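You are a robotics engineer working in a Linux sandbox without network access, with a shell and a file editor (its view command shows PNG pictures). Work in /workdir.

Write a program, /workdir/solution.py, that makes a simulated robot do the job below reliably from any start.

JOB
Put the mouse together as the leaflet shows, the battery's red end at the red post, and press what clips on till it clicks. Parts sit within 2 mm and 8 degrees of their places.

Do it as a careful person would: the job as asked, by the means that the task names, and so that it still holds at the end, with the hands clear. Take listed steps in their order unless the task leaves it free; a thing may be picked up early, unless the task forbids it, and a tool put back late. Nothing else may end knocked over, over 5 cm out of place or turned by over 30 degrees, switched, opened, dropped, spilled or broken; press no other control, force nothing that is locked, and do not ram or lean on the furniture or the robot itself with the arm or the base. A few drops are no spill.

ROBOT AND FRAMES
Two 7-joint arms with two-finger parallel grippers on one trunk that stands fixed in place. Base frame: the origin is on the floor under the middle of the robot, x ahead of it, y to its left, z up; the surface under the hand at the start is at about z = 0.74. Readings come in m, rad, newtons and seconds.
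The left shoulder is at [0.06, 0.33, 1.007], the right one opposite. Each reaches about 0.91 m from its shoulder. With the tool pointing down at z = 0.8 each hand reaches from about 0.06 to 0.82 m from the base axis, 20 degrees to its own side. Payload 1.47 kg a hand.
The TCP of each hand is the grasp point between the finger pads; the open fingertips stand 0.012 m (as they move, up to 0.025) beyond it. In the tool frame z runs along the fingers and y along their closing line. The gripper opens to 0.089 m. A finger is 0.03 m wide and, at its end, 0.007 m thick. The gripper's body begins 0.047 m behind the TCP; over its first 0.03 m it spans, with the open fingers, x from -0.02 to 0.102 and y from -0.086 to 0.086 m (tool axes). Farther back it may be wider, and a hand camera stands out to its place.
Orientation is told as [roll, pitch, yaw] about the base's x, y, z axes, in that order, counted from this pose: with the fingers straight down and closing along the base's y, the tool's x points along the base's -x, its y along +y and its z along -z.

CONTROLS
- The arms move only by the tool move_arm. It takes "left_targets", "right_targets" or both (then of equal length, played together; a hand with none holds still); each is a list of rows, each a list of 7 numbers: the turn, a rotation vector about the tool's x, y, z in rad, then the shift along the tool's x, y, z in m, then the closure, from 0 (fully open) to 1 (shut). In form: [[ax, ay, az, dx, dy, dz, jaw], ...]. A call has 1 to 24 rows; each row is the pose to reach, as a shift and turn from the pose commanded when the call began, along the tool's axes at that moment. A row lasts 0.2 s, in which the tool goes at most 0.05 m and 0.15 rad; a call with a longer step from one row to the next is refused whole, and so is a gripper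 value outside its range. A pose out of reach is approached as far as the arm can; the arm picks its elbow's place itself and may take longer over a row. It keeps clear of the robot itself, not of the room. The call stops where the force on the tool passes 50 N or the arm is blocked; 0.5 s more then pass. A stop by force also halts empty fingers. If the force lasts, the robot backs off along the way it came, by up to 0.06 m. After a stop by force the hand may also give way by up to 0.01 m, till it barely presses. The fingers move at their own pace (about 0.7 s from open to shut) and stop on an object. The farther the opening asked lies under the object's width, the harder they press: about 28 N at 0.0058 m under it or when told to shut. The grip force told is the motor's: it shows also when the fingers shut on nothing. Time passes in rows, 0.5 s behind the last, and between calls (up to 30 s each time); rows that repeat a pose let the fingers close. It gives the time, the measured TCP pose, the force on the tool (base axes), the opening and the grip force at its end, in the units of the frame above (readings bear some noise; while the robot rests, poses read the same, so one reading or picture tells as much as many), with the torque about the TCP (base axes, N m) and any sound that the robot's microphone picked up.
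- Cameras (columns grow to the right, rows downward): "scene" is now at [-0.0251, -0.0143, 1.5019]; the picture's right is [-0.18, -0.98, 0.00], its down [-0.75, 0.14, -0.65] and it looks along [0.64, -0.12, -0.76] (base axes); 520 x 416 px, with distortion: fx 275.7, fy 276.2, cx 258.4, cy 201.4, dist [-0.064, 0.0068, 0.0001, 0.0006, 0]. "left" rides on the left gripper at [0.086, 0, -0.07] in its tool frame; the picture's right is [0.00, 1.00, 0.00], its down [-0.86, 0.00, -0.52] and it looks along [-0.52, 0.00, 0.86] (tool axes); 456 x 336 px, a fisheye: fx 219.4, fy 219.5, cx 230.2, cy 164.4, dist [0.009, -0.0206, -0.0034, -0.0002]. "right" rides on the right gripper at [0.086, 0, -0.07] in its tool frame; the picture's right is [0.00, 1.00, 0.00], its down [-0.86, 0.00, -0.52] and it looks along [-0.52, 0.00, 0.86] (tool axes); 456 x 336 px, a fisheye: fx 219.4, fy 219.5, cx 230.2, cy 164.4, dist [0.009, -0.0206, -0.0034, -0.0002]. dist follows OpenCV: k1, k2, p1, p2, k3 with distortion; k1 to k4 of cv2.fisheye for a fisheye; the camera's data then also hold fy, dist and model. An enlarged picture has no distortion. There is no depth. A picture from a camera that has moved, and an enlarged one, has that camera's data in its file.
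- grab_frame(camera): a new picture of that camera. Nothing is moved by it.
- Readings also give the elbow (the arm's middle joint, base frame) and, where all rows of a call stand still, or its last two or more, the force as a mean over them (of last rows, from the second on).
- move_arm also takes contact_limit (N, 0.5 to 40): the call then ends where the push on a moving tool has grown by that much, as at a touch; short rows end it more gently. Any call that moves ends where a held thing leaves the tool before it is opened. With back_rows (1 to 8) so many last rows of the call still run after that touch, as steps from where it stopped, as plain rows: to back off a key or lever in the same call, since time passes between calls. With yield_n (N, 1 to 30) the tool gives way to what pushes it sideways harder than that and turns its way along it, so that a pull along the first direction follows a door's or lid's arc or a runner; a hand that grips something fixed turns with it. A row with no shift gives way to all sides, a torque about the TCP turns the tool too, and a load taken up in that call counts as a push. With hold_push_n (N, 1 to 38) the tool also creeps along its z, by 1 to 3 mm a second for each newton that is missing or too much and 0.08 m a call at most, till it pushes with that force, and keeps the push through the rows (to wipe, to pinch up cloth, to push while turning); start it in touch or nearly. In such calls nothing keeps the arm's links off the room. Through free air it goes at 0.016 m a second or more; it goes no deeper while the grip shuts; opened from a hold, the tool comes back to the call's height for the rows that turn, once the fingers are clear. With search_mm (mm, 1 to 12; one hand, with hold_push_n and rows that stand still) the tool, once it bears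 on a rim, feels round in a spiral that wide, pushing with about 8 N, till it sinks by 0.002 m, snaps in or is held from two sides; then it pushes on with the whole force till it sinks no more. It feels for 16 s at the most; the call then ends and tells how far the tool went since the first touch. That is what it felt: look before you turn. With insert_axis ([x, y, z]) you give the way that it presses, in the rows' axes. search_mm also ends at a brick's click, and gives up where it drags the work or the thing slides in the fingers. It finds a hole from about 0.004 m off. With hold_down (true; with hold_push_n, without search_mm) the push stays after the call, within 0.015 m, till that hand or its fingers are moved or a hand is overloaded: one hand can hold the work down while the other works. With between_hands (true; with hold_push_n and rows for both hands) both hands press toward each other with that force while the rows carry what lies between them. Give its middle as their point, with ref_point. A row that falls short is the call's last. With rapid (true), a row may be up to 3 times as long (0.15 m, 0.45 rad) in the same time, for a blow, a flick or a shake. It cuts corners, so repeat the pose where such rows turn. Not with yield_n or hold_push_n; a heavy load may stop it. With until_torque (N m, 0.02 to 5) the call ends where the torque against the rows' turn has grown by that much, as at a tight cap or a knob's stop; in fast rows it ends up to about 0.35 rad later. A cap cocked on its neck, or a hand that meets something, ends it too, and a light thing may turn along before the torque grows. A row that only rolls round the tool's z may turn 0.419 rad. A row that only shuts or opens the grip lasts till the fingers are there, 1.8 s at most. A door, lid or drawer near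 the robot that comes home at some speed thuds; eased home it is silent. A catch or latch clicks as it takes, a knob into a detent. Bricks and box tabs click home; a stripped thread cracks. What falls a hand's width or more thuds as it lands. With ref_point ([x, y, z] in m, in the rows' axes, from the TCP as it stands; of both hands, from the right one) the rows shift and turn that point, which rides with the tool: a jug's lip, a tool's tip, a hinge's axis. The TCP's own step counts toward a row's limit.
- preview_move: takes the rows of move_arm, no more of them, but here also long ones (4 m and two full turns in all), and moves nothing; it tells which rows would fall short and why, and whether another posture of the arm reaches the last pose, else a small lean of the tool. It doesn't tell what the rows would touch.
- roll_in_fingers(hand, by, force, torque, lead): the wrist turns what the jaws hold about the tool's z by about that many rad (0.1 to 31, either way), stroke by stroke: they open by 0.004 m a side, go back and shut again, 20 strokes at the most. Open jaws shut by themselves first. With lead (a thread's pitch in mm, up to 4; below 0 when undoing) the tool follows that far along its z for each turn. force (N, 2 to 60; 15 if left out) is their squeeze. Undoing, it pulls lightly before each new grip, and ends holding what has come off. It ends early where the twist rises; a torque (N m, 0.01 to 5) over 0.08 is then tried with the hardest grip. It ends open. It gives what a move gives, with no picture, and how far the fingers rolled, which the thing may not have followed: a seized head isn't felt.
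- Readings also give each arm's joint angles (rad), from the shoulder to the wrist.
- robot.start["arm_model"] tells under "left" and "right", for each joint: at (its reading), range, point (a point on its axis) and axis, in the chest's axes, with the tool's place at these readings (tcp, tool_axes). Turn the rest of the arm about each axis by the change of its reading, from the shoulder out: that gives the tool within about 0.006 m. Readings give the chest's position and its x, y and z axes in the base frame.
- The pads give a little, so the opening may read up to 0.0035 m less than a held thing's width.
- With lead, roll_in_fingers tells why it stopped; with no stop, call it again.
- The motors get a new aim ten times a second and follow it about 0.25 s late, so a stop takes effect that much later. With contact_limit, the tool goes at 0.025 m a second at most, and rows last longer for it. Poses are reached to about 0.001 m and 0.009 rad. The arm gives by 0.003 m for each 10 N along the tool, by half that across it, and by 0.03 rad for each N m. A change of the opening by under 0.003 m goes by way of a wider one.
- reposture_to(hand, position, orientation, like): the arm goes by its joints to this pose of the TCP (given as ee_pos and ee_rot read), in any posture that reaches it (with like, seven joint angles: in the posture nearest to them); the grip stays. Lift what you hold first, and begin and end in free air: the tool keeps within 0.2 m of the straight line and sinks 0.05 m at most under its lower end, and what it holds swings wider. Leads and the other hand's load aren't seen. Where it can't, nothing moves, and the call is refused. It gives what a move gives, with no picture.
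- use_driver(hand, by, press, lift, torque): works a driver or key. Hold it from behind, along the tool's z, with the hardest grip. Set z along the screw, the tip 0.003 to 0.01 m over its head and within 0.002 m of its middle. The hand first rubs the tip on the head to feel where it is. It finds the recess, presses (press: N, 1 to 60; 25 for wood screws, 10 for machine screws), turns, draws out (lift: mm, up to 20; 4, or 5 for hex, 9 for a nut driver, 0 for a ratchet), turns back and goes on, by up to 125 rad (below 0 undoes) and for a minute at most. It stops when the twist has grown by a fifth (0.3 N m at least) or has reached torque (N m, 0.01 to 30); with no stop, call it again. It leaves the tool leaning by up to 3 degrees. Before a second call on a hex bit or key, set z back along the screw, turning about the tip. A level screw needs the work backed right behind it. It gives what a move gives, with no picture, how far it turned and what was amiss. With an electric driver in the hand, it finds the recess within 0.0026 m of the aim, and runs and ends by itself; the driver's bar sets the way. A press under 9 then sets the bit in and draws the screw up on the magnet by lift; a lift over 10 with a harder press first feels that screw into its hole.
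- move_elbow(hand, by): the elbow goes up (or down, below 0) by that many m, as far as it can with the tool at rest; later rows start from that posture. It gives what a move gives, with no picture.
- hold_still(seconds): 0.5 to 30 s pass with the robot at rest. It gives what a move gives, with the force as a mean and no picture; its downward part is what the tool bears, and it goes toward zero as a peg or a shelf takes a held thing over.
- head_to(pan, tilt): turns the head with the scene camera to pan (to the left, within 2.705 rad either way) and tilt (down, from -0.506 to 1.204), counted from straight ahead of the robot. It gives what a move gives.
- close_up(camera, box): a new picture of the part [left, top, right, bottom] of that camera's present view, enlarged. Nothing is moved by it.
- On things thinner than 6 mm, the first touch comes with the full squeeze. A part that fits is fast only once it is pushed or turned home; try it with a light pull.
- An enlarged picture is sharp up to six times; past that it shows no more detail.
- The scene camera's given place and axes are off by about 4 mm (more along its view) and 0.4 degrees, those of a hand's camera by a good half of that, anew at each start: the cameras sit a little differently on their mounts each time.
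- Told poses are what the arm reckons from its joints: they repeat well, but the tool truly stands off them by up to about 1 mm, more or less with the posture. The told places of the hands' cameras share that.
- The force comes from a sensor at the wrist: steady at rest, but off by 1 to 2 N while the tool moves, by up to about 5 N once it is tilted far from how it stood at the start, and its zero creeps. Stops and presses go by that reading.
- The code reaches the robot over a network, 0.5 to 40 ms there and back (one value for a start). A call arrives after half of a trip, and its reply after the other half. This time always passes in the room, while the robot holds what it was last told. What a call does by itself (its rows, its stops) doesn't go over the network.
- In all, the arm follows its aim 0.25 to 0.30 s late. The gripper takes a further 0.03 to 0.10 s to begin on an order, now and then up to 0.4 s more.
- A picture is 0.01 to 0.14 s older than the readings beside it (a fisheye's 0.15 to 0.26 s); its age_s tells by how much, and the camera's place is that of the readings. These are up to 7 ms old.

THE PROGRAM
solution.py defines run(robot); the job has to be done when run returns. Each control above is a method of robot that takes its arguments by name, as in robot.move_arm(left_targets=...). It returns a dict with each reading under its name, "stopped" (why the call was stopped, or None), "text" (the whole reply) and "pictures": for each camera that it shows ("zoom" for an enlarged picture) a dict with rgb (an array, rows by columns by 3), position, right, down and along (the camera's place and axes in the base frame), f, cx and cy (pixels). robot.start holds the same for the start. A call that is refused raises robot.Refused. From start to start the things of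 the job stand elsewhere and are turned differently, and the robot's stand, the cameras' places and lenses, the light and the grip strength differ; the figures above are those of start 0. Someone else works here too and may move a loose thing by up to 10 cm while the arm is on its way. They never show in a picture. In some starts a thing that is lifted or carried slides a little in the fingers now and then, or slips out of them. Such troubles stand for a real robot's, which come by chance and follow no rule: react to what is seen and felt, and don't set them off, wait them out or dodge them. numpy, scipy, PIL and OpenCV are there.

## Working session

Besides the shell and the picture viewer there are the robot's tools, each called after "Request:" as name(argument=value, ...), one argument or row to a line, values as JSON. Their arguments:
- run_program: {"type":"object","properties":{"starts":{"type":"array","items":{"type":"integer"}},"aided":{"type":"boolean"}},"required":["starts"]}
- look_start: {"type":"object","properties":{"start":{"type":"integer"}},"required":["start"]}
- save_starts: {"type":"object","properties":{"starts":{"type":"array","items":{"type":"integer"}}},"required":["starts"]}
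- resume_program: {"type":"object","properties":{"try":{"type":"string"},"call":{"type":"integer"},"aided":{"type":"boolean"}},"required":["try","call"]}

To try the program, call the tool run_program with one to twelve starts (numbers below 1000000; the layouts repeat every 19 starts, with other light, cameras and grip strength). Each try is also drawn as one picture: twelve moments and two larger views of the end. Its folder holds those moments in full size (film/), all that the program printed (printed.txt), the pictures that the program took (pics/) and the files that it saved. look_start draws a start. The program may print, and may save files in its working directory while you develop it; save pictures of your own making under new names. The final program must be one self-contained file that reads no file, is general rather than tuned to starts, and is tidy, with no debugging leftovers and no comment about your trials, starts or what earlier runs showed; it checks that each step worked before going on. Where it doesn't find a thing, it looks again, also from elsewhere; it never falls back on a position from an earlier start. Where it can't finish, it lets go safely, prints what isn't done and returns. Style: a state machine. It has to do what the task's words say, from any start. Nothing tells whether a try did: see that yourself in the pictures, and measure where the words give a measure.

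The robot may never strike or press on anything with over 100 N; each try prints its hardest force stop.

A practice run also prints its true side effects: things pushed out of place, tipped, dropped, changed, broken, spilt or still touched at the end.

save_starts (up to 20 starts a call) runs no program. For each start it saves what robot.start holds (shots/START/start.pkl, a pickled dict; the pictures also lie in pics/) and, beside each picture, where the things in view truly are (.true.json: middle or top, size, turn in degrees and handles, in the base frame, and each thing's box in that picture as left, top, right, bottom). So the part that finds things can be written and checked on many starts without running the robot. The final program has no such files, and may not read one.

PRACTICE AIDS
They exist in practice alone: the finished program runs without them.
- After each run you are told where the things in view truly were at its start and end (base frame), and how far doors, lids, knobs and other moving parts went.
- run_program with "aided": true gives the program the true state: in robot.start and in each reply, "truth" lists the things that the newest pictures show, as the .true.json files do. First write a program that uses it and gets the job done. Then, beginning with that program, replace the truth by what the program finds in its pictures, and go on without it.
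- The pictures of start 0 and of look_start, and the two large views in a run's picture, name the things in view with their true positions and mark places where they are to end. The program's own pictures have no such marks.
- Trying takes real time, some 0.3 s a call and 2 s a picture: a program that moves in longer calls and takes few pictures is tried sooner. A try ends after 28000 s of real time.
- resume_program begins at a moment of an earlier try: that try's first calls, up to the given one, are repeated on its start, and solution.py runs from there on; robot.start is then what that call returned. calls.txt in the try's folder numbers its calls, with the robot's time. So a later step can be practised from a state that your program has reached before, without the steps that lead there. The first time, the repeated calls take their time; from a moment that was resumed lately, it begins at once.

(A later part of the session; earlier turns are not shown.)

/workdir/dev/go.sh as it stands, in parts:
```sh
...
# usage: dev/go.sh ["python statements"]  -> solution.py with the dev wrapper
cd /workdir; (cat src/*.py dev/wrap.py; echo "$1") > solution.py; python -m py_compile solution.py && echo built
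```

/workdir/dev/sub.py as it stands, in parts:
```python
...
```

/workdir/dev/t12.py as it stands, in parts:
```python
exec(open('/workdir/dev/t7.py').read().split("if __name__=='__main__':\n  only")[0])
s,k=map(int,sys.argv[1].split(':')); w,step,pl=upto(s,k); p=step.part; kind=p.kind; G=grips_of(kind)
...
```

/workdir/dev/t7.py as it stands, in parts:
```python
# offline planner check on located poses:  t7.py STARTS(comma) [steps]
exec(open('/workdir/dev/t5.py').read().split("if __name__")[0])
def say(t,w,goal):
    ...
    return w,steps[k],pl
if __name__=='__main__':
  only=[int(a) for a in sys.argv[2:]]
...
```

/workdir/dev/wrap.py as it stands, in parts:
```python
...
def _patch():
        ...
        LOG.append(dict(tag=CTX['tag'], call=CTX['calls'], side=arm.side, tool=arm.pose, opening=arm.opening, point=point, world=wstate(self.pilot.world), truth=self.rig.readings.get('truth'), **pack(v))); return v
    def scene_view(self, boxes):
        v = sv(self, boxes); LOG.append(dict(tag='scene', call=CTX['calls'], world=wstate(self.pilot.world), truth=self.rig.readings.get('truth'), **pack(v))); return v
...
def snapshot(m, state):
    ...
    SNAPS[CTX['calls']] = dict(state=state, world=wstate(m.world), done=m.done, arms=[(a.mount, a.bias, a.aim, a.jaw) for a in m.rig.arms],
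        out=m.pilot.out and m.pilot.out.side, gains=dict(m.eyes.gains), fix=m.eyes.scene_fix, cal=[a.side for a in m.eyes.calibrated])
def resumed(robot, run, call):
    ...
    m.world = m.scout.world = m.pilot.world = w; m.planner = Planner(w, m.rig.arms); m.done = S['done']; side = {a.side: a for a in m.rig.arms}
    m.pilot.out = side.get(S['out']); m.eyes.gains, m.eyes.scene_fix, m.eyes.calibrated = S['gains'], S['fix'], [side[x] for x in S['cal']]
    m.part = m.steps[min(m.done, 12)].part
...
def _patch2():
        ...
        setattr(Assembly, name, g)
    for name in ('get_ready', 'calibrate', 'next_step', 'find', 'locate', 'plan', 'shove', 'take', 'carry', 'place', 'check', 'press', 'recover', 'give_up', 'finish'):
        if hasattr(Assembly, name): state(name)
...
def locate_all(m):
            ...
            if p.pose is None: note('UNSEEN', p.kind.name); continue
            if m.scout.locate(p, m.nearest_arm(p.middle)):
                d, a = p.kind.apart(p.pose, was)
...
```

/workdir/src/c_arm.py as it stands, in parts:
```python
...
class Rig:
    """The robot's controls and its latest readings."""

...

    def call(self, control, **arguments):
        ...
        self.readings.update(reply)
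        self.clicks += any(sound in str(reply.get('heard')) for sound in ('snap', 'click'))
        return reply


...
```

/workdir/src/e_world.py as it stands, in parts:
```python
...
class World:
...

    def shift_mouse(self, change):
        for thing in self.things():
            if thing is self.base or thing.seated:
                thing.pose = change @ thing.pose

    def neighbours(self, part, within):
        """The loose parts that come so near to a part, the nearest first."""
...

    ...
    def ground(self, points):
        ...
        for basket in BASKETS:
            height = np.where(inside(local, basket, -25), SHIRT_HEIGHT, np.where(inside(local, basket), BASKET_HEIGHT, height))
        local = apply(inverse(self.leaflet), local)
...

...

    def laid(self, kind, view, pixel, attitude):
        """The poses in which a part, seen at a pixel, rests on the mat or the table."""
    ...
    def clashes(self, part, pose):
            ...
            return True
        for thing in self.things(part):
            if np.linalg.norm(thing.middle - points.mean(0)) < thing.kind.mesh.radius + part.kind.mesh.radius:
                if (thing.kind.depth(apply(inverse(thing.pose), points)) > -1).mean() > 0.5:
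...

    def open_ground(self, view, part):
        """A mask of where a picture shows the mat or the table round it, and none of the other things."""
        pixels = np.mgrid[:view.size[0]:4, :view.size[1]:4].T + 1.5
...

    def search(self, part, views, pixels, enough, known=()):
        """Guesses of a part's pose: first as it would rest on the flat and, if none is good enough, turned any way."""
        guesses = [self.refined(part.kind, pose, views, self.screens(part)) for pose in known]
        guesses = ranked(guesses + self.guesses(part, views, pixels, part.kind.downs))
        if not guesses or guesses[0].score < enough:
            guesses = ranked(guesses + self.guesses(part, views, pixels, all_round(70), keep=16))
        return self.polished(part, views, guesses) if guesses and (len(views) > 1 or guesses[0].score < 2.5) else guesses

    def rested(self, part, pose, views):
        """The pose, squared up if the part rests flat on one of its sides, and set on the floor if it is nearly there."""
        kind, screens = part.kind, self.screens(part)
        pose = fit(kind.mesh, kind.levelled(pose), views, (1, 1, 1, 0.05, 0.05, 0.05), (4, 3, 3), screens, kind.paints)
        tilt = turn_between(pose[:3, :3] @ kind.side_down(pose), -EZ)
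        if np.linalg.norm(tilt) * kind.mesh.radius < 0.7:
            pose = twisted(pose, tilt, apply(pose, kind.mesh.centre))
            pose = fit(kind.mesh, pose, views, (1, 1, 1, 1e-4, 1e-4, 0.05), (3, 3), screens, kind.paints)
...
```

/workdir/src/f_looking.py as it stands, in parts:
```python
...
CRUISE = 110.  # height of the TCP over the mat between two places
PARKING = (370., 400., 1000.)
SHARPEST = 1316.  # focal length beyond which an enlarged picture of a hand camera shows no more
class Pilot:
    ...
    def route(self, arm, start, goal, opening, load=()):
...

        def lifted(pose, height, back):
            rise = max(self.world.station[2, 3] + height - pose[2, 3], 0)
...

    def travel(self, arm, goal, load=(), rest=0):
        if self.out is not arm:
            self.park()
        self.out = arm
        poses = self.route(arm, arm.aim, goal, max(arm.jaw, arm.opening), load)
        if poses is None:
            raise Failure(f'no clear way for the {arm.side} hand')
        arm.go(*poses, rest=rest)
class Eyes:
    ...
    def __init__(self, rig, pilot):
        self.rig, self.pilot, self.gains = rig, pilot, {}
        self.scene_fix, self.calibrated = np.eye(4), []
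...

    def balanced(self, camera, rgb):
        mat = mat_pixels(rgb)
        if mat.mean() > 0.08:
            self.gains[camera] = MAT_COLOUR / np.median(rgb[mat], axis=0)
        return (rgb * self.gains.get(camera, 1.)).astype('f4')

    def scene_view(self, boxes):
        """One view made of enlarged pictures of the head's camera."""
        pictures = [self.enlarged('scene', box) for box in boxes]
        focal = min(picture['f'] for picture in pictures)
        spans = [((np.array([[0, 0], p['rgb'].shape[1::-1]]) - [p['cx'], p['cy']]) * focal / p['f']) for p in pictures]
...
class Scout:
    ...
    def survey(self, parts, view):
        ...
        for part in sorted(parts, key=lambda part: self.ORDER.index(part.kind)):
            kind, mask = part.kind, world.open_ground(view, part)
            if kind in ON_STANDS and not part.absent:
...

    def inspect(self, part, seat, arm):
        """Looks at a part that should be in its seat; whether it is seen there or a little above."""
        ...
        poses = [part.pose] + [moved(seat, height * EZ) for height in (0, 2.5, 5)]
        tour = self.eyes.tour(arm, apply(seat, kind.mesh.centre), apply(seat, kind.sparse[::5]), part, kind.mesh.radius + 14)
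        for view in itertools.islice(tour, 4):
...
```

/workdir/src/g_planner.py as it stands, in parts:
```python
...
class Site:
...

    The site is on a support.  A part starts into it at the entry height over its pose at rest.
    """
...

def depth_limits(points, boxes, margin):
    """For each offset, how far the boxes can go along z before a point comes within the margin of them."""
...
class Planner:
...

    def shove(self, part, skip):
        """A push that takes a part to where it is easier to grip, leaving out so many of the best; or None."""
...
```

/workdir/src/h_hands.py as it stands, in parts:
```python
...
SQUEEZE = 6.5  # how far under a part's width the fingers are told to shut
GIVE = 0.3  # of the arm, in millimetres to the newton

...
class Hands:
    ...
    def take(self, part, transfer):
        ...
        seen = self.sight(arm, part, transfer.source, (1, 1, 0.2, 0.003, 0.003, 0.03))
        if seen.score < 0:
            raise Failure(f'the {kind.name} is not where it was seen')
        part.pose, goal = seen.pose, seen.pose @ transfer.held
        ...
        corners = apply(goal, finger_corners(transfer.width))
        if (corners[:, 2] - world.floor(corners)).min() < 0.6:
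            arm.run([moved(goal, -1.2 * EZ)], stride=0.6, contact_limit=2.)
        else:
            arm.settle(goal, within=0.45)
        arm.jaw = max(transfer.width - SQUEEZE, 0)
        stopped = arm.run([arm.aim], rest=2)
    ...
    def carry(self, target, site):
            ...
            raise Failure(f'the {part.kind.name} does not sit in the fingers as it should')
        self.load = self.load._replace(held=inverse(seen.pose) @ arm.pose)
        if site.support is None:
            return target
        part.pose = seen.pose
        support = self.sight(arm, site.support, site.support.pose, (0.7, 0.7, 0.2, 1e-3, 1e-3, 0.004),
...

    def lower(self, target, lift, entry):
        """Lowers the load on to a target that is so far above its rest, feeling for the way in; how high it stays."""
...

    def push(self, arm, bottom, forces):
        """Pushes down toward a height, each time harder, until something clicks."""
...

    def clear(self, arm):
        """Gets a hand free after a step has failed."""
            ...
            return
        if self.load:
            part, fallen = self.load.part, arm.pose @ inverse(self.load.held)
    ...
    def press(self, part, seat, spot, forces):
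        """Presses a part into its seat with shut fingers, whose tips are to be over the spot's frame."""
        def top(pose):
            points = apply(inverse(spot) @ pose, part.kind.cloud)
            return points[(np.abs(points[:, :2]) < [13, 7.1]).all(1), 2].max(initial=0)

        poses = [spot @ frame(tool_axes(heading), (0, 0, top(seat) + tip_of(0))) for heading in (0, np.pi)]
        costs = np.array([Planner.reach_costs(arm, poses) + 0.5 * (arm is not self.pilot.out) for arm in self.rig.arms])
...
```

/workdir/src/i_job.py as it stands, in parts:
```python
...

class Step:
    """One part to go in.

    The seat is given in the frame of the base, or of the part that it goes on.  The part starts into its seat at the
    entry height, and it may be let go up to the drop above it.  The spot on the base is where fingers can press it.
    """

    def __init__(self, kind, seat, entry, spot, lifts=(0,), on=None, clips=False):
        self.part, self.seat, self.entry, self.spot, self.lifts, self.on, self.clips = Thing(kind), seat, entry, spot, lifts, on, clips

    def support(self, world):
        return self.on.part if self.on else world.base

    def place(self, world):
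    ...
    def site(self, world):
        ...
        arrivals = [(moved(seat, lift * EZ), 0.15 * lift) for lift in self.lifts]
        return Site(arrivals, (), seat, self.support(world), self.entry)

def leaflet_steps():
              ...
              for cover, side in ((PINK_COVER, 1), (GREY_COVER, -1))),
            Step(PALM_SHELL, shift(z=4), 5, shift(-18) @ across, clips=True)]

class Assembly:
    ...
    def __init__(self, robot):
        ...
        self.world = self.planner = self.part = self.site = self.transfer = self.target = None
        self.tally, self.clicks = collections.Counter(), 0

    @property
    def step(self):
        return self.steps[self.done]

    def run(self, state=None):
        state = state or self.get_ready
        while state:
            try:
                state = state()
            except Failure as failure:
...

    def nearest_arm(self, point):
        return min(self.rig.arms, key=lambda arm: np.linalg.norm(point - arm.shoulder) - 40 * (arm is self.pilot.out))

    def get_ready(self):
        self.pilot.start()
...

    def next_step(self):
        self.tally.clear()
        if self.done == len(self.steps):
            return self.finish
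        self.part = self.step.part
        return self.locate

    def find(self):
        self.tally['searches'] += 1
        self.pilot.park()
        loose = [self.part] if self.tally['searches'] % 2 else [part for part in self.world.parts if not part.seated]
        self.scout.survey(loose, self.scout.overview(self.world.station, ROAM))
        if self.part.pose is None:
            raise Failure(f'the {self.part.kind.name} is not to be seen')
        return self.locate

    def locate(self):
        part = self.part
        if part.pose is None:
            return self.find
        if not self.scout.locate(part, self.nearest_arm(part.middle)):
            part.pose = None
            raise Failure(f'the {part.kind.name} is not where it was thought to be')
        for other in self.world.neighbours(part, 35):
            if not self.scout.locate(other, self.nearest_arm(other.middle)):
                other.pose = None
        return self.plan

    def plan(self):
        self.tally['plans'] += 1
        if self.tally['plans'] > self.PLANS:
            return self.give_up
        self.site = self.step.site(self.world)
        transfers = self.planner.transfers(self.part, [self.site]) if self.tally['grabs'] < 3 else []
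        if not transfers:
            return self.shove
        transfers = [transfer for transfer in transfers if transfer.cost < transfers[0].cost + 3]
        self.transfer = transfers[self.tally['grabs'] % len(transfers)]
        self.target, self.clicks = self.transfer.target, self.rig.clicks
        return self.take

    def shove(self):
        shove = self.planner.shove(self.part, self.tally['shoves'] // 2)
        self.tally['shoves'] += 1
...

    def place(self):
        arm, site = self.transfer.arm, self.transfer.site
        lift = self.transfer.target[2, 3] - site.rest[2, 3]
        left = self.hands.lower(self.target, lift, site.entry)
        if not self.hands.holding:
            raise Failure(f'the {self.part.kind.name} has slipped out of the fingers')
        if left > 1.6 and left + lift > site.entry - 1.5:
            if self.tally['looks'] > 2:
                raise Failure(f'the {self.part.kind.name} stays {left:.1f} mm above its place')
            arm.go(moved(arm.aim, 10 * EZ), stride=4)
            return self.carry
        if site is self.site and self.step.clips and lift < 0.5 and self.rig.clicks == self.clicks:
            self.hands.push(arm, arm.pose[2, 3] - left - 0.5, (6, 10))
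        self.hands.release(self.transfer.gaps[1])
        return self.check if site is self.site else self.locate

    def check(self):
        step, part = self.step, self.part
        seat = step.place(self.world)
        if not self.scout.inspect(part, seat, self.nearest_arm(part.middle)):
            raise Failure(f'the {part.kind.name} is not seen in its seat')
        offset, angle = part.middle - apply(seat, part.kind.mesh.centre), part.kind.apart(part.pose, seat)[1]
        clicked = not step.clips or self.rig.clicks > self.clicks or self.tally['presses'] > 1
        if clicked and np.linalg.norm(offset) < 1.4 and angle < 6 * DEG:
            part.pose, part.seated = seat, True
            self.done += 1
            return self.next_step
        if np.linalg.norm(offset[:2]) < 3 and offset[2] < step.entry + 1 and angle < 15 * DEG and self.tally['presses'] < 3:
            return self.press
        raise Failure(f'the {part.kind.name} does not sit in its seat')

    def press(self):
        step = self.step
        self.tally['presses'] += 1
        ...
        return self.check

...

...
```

```bash
cd /workdir && python - <<'EOF'
exec(open('/workdir/dev/sub.py').read())
# --- clicks net of pops
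sub('src/c_arm.py',"        self.clicks += any(sound in str(reply.get('heard')) for sound in ('snap', 'click'))\n",
"        heard = str(reply.get('heard'))\n        self.clicks += heard.count('snap') + heard.count('click') - heard.count('pop')\n")
sub('src/c_arm.py','''"""The robot's controls and its latest readings."""''','''"""The robot's controls, its latest readings and how many clips it has heard to close and not to open again."""''')
# --- world
W='src/e_world.py'
sub(W,"np.where(inside(local, basket), BASKET_HEIGHT, height))","np.where(inside(local, basket, -3), BASKET_HEIGHT, height))")
between(W,"    def shift_mouse","    def neighbours",'''    @property
    def mouse(self):
        return [self.base] + [part for part in self.parts if part.seated]

    def shift_mouse(self, change):
        for thing in self.mouse:
            thing.pose = change @ thing.pose

''')
between(W,"    def laid","    def open_ground",'''    def relief(self, points):
        """The height of the floor under the points, or of the mouse where they are over it."""
        def cells(points):
            return tuple(np.moveaxis(np.clip((points - self.base.middle)[..., :2] / 2 + 45, 0, 89).astype(int), -1, 0))

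        cloud, heights = np.vstack([apply(thing.pose, thing.kind.cloud) for thing in self.mouse]), np.zeros((90, 90))
        np.maximum.at(heights, cells(cloud), cloud[:, 2])
        return np.maximum(heights[cells(points)], self.floor(points))

    def laid(self, kind, view, pixel, attitude):
        """The poses in which a part, seen at a pixel, rests on the table, the mat or the mouse."""
        height = self.station[2, 3] - ((kind.mesh.hull - kind.mesh.centre) @ attitude[2]).min()
        origins = np.array([view.on_level(pixel, height + level) for level in np.arange(-MAT_HEIGHT, 37)]) - attitude @ kind.mesh.centre
        points = origins[:, None] + kind.sparse @ attitude.T
        near_mouse = np.linalg.norm(origins - self.base.middle, axis=1).min() < 120
        gaps = np.abs([(points[..., 2] - under(points)).min(1) for under in (self.floor, self.relief)[:1 + near_mouse]])
        return [frame(attitude, origin) for origin in origins[(gaps < gaps.min(1, keepdims=True) + 0.1).any(0)]]

    def clashes(self, part, pose):
        """Whether a part at this pose would be well inside of the furniture or of another thing."""
        points = apply(pose, part.kind.sparse)
        near = [thing for thing in self.things(part)
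                if np.linalg.norm(thing.middle - points.mean(0)) < thing.kind.mesh.radius + part.kind.mesh.radius]
        under = np.maximum(self.ground(points), self.relief(points) if self.base in near else 0)
        return (under > points[:, 2] + 4).mean() > 0.2 or any(
            (thing.kind.depth(apply(inverse(thing.pose), points)) > -1).mean() > 0.5 for thing in near if thing not in self.mouse)

''')
sub(W,'''    def open_ground(self, view, part):
        """A mask of where a picture shows the mat or the table round it, and none of the other things."""''','''    def open_ground(self, view, shown):
        """A mask of where a picture shows the mat or the table round it, and no things but those to be shown."""''')
sub(W,'''        for thing in self.things(part):
            if view.within(''','''        for thing in self.things():
            if thing not in shown and view.within(''')
between(W,"    def search","    def rested",'''    def search(self, part, views, pixels, enough, known=()):
        """Guesses of a part's pose: first as it would rest on the flat and, if none is good enough, turned any way."""
        kind = part.kind
        twins = [thing.pose for thing in self.things(part) if thing.kind is kind]

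        def own(guesses):
            return ranked(guess for guess in guesses if all(kind.apart(guess.pose, twin)[0] > 4 for twin in twins))

        guesses = own([*(self.refined(kind, pose, views, self.screens(part)) for pose in known),
                       *self.guesses(part, views, pixels, kind.downs)])
        if not guesses or guesses[0].score < enough:
            guesses = own(guesses + self.guesses(part, views, pixels, all_round(70), keep=16))
        return own(self.polished(part, views, guesses)) if guesses and (len(views) > 1 or guesses[0].score < 2.5) else guesses

''')
# --- looking
F='src/f_looking.py'
between(F,"        def lifted(pose","    def travel",'''        def lifted(pose, height, back=0., upright=False):
            (lean, spin), place = arm.attitude(pose), pose[:3, 3]
            place = place + max(self.world.station[2, 3] + height - place[2], 0) * EZ + back * unit((arm.shoulder - place) * [1, 1, 0])
            return arm.within_reach(arm.posed(place, lean * (not upright), spin))

        def wanted(pose):
            return min(20, *(min(free, 0.6 * free) - 1 + 0.1 * max(np.linalg.norm(pose[:3, 3] - place) - 20, 0) for place, free in ends))

        ends, best = [(pose[:3, 3], room(pose)) for pose in (start, goal)], (0.4, None)
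        for detour in DETOURS:
            stops = [start, *([lifted(start, detour[0]), lifted(start, *detour), lifted(goal, *detour), lifted(goal, detour[0])]
                              if detour else []), goal]
            poses = [pose for a, b in zip(stops, stops[1:]) if np.abs(a - b).max() > 1e-6 for pose in arm.way(a, b)]
            poses = [arm.within_reach(pose, 4) for pose in poses[:-1]] + [goal]
            if all(room(pose) > wanted(pose) for pose in [*poses, *(blend(a, b, 0.5) for a, b in zip([start, *poses], poses))]):
                best = max(best, (arm.solve(poses)[1].mean(), poses), key=lambda entry: entry[0])
                if best[0] > 0.85:
                    break
        return best[1]

    def nearest_arm(self, point):
        return min(self.rig.arms, key=lambda arm: np.linalg.norm(point - arm.shoulder) - 40 * (arm is self.out))

''')
sub(F,"PARKING = (","""# Ways round: how high they go, how far back toward the shoulder and whether the tool is turned upright.
DETOURS = (), (CRUISE - 30,), (CRUISE,), (CRUISE, 0, True), (CRUISE, 70), (CRUISE + 50,), (CRUISE + 50, 140), (CRUISE + 50, 140, True)
PARKING = (""")
sub(F,'''        self.out = arm
        poses = self.route''','''        self.out = arm
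        if not load and arm.jaw < arm.opening - 3:
            arm.go(arm.aim)
        poses = self.route''')
sub(F,"self.rig, self.pilot, self.gains = rig, pilot, {}","self.rig, self.pilot, self.mats = rig, pilot, collections.defaultdict(list)")
between(F,"    def balanced","    def scene_view",'''    def balanced(self, camera, rgb):
        """The picture as it would be in a standard light, going by the mat's colour in it or in the earlier ones."""
        mat, seen = mat_pixels(rgb), self.mats[camera]
        if mat.mean() > 0.08:
            seen.append(np.median(rgb[mat], axis=0))
        usual = np.median(seen or [MAT_COLOUR], axis=0)
        plausible = mat.mean() > 0.08 and np.abs(np.log(seen[-1] / usual)).max() < 0.3
        return (rgb * MAT_COLOUR / (seen[-1] if plausible else usual)).astype('f4')

''')
sub(F,"kind, mask = part.kind, world.open_ground(view, part)","kind, mask = part.kind, world.open_ground(view, [part])")
between(F,"    def locate(self","    def inspect",'''    def look_round(self, part, places, half, seat):
        """Gives a part its likeliest pose in views that the hands take of some places; it may lie on the mouse."""
        world, guesses = self.world, []
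        for place in places:
            tour = self.eyes.tour(self.pilot.nearest_arm(place), place, moved(shift(), place + 40 * EZ)[None, :3, 3], part, half, 120 + half)
            views = list(itertools.islice(tour, 2))
            for view in views:
                view.discount(PROJECT_BOARD.mesh, world.station)
            if views:
                pixels = hot_spots(part.kind, views[0], views[0].scale(place), world.open_ground(views[0], [part, *world.mouse]), 6)
                guesses = ranked(guesses + world.search(part, views, pixels, 1.5, [seat]))
            if guesses and guesses[0].score > 2:
                break
        part.pose = guesses[0].pose if guesses and guesses[0].score > 0.5 else None

    def locate(self, part):
        """Looks at a part from near by, and from several sides; whether it was where it was thought to be."""
        world, kind, middle = self.world, part.kind, part.middle
        views, guesses = [], [Guess(part.pose, 0.)]
        tour = self.eyes.tour(self.pilot.nearest_arm(middle), middle, apply(part.pose, kind.sparse[::5]), part, kind.mesh.radius + 22)
        for view in itertools.islice(tour, 4):
            view.discount(PROJECT_BOARD.mesh, world.station)
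            views.insert(0, view)
            if len(views) > 1:
                pixels = [view.pixels(middle), *hot_spots(kind, view, view.scale(middle), world.open_ground(view, [part]), 3)]
                guesses = world.search(part, views, pixels, 1.5, [guess.pose for guess in guesses[:3]])
                if not guesses or guesses[0].score < 0.5 * len(views) - 1.5:
                    break
                rival = max([guess.score for guess in guesses if not kind.alike(guess.pose, guesses[0].pose)], default=-9)
                if guesses[0].score > max(2.2 - 0.4 * len(views), rival + 1.2 - 0.3 * len(views)):
                    part.pose = world.rested(part, guesses[0].pose, views)
                    return True
        part.absent.append(middle)
        return False

''')
sub(F,"moved(shift(), place + 40 * EZ)[None, :3, 3], part, half, 120 + half)","place[None] + 40 * EZ, part, half, 120 + half)")
sub(F,"def inspect(self, part, seat, arm):","def inspect(self, part, seat):")
sub(F,"        tour = self.eyes.tour(arm, apply(seat, kind.mesh.centre), apply(seat, kind.sparse[::5]), part, kind.mesh.radius + 14)",
"        middle = apply(seat, kind.mesh.centre)\n        tour = self.eyes.tour(self.pilot.nearest_arm(middle), middle, apply(seat, kind.sparse[::5]), part, kind.mesh.radius + 14)")
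# --- planner
G='src/g_planner.py'
between(G,"    The site is on a support.","def depth_limits",'''    The site is on a support.  A part starts into it at the entry height over its pose at rest; till then it keeps aside.
    """

    def __init__(self, arrivals=(), departures=(), rest=None, support=None, entry=CLEAR_OF_MAT, aside=np.zeros(3)):
        self.arrivals, self.departures, self.rest = arrivals, departures, rest
        self.support, self.entry, self.aside = support, entry, aside


''')
# --- hands
H='src/h_hands.py'
sub(H,"GIVE = 0.3 ","GIVE = 0.5 ")
between(H,"        if (corners[:, 2] - world.floor(corners)).min() < 0.6:","        else:\n            arm.settle",'''        if (corners[:, 2] - world.floor(corners)).min() < 0.9:
            arm.run([moved(goal, -2.5 * EZ)], stride=0.6, contact_limit=2.)
''')
between(H,"        if seen.score < 0:\n            raise Failure(f'the {part.kind.name} does not sit","        if site.support is None",'''        self.load = self.load._replace(held=inverse(seen.pose) @ arm.pose)
        if angle_of(inverse(held) @ self.load.held) > 15 * DEG:
            raise Failure(f'the {part.kind.name} has turned in the fingers')
''')
between(H,"    def lower","    def push",'''    def lower(self, target, site, lift):
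        """Lowers the load on to a target that is so far above its rest, feeling for the way in; how high it stays."""
        arm, _, held = self.load[:3]
        goal, aside, clicks = target @ held, 0.15 * site.aside, self.rig.clicks
        arm.go(moved(goal, (20 if site.aside.any() else max(site.entry - lift, 0) + 3) * EZ + site.aside), stride=8, rest=2)
        free = arm.force
        if site.aside.any():
            arm.run([moved(goal, 2.5 * EZ + site.aside), moved(goal, 2.5 * EZ + aside)], stride=1.5, contact_limit=3.)
            if arm.pose[2, 3] > goal[2, 3] + site.entry:
                return arm.pose[2, 3] - goal[2, 3]
        for k in range(7):
            arm.run([moved(goal, aside - 0.8 * (lift < 0.5) * EZ)], stride=1, rest=2, contact_limit=4. + min(k, 3))
            left, push = arm.pose[2, 3] - goal[2, 3], arm.force - free
            entered = left + lift < site.entry - 1.5
            if left < 0.9 or not self.holding or self.rig.clicks != clicks or entered and (k or site.entry == CLEAR_OF_MAT):
                break
            if np.linalg.norm(push[:2]) > max(0.3 * push[2], 1.2):
                aside = aside + 0.5 * unit(push * [1, 1, 0])
            elif not entered:
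                aside = rot(EZ * 2.4 * k) @ EX * (0.6 + 0.15 * k)
                arm.go(moved(goal, aside + (left + 1.5) * EZ), rest=1)
        return left

''')
between(H,"    def clear(self","        if self.load:",'''    def clear(self, arm, clipped):
        """Gets a hand free after a step has failed; what is clipped on already is let go where it is."""
        self.rig.call('hold_still', seconds=1.)
        if self.holding:
            return self.release(1.) if clipped else self.put_back()
''')
# --- job
J='src/i_job.py'
between(J,"    The seat is given","    def support",'''    The seat is given in the frame of the base, or of the part that it goes on.  The part starts into its seat at the
    entry height, till where it keeps so far behind, and it may be let go at one of the lifts above the seat.  The spot
    on the base is where fingers can press it.
    """

    def __init__(self, kind, seat, entry, spot, lifts=(0,), behind=0., on=None, clips=False):
        self.part, self.seat, self.entry, self.spot = Thing(kind), seat, entry, spot
        self.lifts, self.behind, self.on, self.clips = lifts, behind, on, clips

''')
sub(J,"self.support(world), self.entry)","self.support(world), self.entry, -self.behind * seat[:3, 0])")
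sub(J,"shift(-18) @ across, clips=True)]","shift(-18) @ across, behind=2.2, clips=True)]")
sub(J,"self.tally, self.clicks = collections.Counter(), 0","self.tally, self.tried = collections.Counter(), []")
sub(J,"    def run(self, state=None):",'''    @property
    def clips_done(self):
        return [step for step in self.steps[:self.done] if step.clips]

    @property
    def clipped(self):
        return self.done < len(self.steps) and self.step.clips and self.rig.clicks > len(self.clips_done)

    def run(self, state=None):''')
between(J,"    def nearest_arm","    def get_ready","")
between(J,"    def next_step","    def shove",'''    def next_step(self):
        self.tally.clear()
        self.tried.clear()
        if self.rig.clicks < len(self.clips_done):
            return self.clip_again
        self.rig.clicks = len(self.clips_done)
        if self.done == len(self.steps):
            return self.finish
        self.part = self.step.part
        return self.locate

    def clip_again(self):
        due = len(self.clips_done)
        try:
            for step in self.clips_done[::-1]:
                if self.rig.clicks < due:
                    self.hands.press(step.part, step.part.pose, self.world.base.pose @ step.spot, CLIP_FORCES)
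        except Failure as failure:
            print(f'clip_again: {failure}')
        if self.rig.clicks < due:
            print('A clip was not heard to close.')
        self.rig.clicks = due
        return self.next_step

    def find(self):
        world, part, turn_now = self.world, self.part, self.tally['searches'] % 4
        self.tally['searches'] += 1
        if turn_now in (0, 2):
            self.pilot.park()
            loose = [other for other in world.parts if not other.seated] if turn_now else [part]
            self.scout.survey(loose, self.scout.overview(world.station, ROAM))
        elif turn_now == 1:
            self.scout.look_round(part, [world.base.middle], 85, self.step.place(world))
        else:
            self.scout.look_round(part, apply(world.station, TILES), 130, self.step.place(world))
        if part.pose is None:
            raise Failure(f'the {part.kind.name} is not to be seen')
        return self.locate

    def locate(self):
        part = self.part
        if part.pose is None:
            return self.find
        if not self.scout.locate(part):
            part.pose = None
            raise Failure(f'the {part.kind.name} is not where it was thought to be')
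        if self.pressable(part.pose):
            return self.check
        for other in self.world.neighbours(part, 35):
            if not self.scout.locate(other):
                other.pose = None
        return self.plan

    def plan(self):
        def repeats(transfer):
            return sum(1 + (other.arm is transfer.arm) for other in self.tried
                       if abs(other.width - transfer.width) < 0.01 and other.held[:3, 2] @ transfer.held[:3, 2] > 0.99)

        self.tally['plans'] += 1
        if self.tally['plans'] > self.PLANS:
            return self.give_up
        self.site = self.step.site(self.world)
        transfers = self.planner.transfers(self.part, [self.site]) if self.tally['grabs'] < 3 else []
        if not transfers:
            return self.shove
        self.transfer = min(transfers, key=lambda transfer: transfer.cost + 0.6 * repeats(transfer))
        self.target = self.transfer.target
        self.tried.append(self.transfer)
        return self.take

''')
sub(J,"self.planner.shove(self.part, self.tally['shoves'] // 2)","self.planner.shove(self.part, (self.tally['shoves'] + self.tally['failures']) // 2)")
between(J,"    def place(self):\n        arm","    def recover",'''    def place(self):
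        arm, site = self.transfer.arm, self.transfer.site
        lift = self.transfer.target[2, 3] - site.rest[2, 3]
        left = self.hands.lower(self.target, site, lift)
        if not self.hands.holding:
            raise Failure(f'the {self.part.kind.name} has slipped out of the fingers')
        if not self.clipped and left > 1.6 and left + lift > site.entry - 1.5:
            if self.tally['looks'] > 2:
                raise Failure(f'the {self.part.kind.name} stays {left:.1f} mm above its place')
            arm.go(moved(arm.aim, 10 * EZ), stride=4)
            return self.carry
        if site is self.site and self.step.clips and lift < 0.5 and not self.clipped:
            self.hands.push(arm, arm.pose[2, 3] - left - 0.5, CLIP_FORCES[:2])
        self.hands.release(self.transfer.gaps[1])
        return self.check if site is self.site else self.locate

    def misfit(self, pose):
        """How far the middle of the part is from its seat at this pose, and by what angle it is turned."""
        kind, seat = self.part.kind, self.step.place(self.world)
        return apply(pose, kind.mesh.centre) - apply(seat, kind.mesh.centre), kind.apart(pose, seat)[1]

    def pressable(self, pose):
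        offset, angle = self.misfit(pose)
        return np.linalg.norm(offset[:2]) < 3 and offset[2] < self.step.entry + 1 and angle < 15 * DEG and self.tally['presses'] < 3

    def check(self):
        step, part = self.step, self.part
        seat = step.place(self.world)
        seen = self.scout.inspect(part, seat)
        offset, angle = self.misfit(part.pose)
        sits = seen and np.linalg.norm(offset) < 1.4 and angle < 6 * DEG
        if self.clipped or sits and (not step.clips or self.tally['presses'] > 1):
            part.pose, part.seated = seat, True
            self.done += 1
            return self.next_step
        if self.pressable(part.pose) and (seen or not self.tally['presses']):
            return self.press
        self.tally['presses'] = 3
        raise Failure(f'the {part.kind.name} does not sit in its seat')

    def press(self):
        step = self.step
        self.tally['presses'] += 1
        self.hands.press(step.part, step.place(self.world), self.world.base.pose @ step.spot, CLIP_FORCES if step.clips else (6,))
        return self.check

''')
between(J,"        if self.pilot.out:\n            self.hands.clear(self.pilot.out)\n        return","    def give_up",'''        if self.pilot.out:
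            self.hands.clear(self.pilot.out, self.clipped)
        if len(self.eyes.calibrated) < 2:
            return self.calibrate
        return self.finish if self.done == len(self.steps) else self.check if self.clipped else self.locate

''')
sub(J,"                self.hands.clear(self.pilot.out)\n","                self.hands.clear(self.pilot.out, self.clipped)\n")
sub(J,"class Step:","""CLIP_FORCES = 5, 9, 14, 20
TILES = [(x, y, 0) for y in (-150, 40) for x in (0, 210, -210)]  # places on the mat from which all of it can be seen


class Step:""")
sub(H,'''        def top(pose):
            points = apply(inverse(spot) @ pose, part.kind.cloud)
            return points[(np.abs(points[:, :2]) < [13, 7.1]).all(1), 2].max(initial=0)

''','''        def top(pose, kind=part.kind):
            points = apply(inverse(spot) @ pose, kind.cloud)
            return points[(np.abs(points[:, :2]) < [13, 7.1]).all(1), 2].max(initial=0)

        if max(top(thing.pose, thing.kind) for thing in self.pilot.world.mouse) > top(seat) + 2:
            return
''')
sub(H,'''whose tips are to be over the spot's frame."""''','''whose tips are to be over the spot's frame, unless it is covered."""''')
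# --- dev wrapper
D='dev/wrap.py'
sub(D,"gains=dict(m.eyes.gains)","gains={k: list(v) for k, v in m.eyes.mats.items()}, clicks=m.rig.clicks")
sub(D,"m.eyes.gains, m.eyes.scene_fix, m.eyes.calibrated = S['gains'], S['fix'], [side[x] for x in S['cal']]","m.eyes.scene_fix, m.eyes.calibrated = S['fix'], [side[x] for x in S['cal']]\n    m.eyes.mats.update({k: v if isinstance(v, list) else [MAT_COLOUR / v] for k, v in S['gains'].items()}); m.rig.clicks = S.get('clicks', len(m.clips_done))")
sub(D,"m.scout.locate(p, m.nearest_arm(p.middle))","m.scout.locate(p)")
sub(D,"'check', 'press', 'recover'","'check', 'press', 'clip_again', 'recover'")
EOF
dev/go.sh "RESUME=('026_start1',415)"; grep "=== step 1[012]" runs/026_start1/notes.txt; python - <<'EOF'
exec(open('/workdir/dev/t7.py').read().replace("__name__=='__main__'","0").replace('t5.py\').read().split("if 0")','t5.py\').read().split("if __name__")'))
w,step,pl=upto(1,12)
for k,s in enumerate(leaflet_steps()):
    w,step,pl=upto(1,k); spot=w.base.pose@step.spot
    def top(pose,kind):
        p=apply(inverse(spot)@pose,kind.cloud); return p[(np.abs(p[:,:2])<[13,7.1]).all(1),2].max(initial=0)
    print(k,'%.1f %.1f'%(top(step.place(w),step.part.kind),max(top(t.pose,t.kind) for t in w.mouse)),end=' | ')
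EOF
```

```text
built
[ 679] === step 10 pink cover call 338
[ 869] === step 11 grey cover call 405
[1129] === step 12 palm shell call 478
0 21.0 9.0 | 1 17.9 9.0 | 2 21.0 9.0 | 3 21.0 9.0 | 4 17.4 9.0 | 5 25.3 9.0 | 6 20.1 13.6 | 7 20.1 13.6 | 8 32.0 25.3 | 9 34.7 17.9 | 10 32.0 19.6 | 11 32.0 19.6 | 12 37.6 21.0 | 
```

```bash
cd /workdir; ls; wc -l src/*.py dev/*.py; cat dev/go.sh
```

```text
__pycache__
dev
pics
runs
shots
solution.py
src
start0
tools_truth.py
   252 src/a_geometry.py
   227 src/b_models.py
   233 src/c_arm.py
   296 src/d_vision.py
   270 src/e_world.py
   326 src/f_looking.py
   303 src/g_planner.py
   179 src/h_hands.py
   254 src/i_job.py
     9 dev/an7.py
    21 dev/an_furn.py
    12 dev/canvas.py
     8 dev/downs.py
    12 dev/e1.py
    21 dev/e10.py
    29 dev/e11.py
    13 dev/e12.py
    15 dev/e13.py
    24 dev/e14.py
    20 dev/e2.py
    19 dev/e3.py
    17 dev/e4.py
    14 dev/e5.py
    22 dev/e6.py
    17 dev/e7.py
    35 dev/e8.py
    27 dev/e9.py
    26 dev/fit_base.py
    31 dev/fit_cover.py
    32 dev/fit_misc.py
    42 dev/fit_parts.py
    58 dev/fit_shell.py
    17 dev/fit_station.py
    32 dev/fit_station2.py
   219 dev/geom_old.py
    30 dev/lib.py
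    14 dev/lm.py
    13 dev/mont.py
    11 dev/ov.py
    14 dev/rect.py
    28 dev/snap.py
     4 dev/sub.py
    15 dev/t0.py
     8 dev/t1.py
     7 dev/t10.py
    17 dev/t11.py
    12 dev/t12.py
    25 dev/t2.py
    11 dev/t3.py
    15 dev/t4.py
    40 dev/t5.py
    16 dev/t6.py
    31 dev/t7.py
    19 dev/t8.py
     8 dev/t9.py
    14 dev/takes.py
    97 dev/vis0.py
   139 dev/wrap.py
   118 dev/xlib.py
  3838 total
#!/bin/bash
# usage: dev/go.sh ["python statements"]  -> solution.py with the dev wrapper
cd /workdir; (cat src/*.py dev/wrap.py; echo "$1") > solution.py; python -m py_compile solution.py && echo built
```

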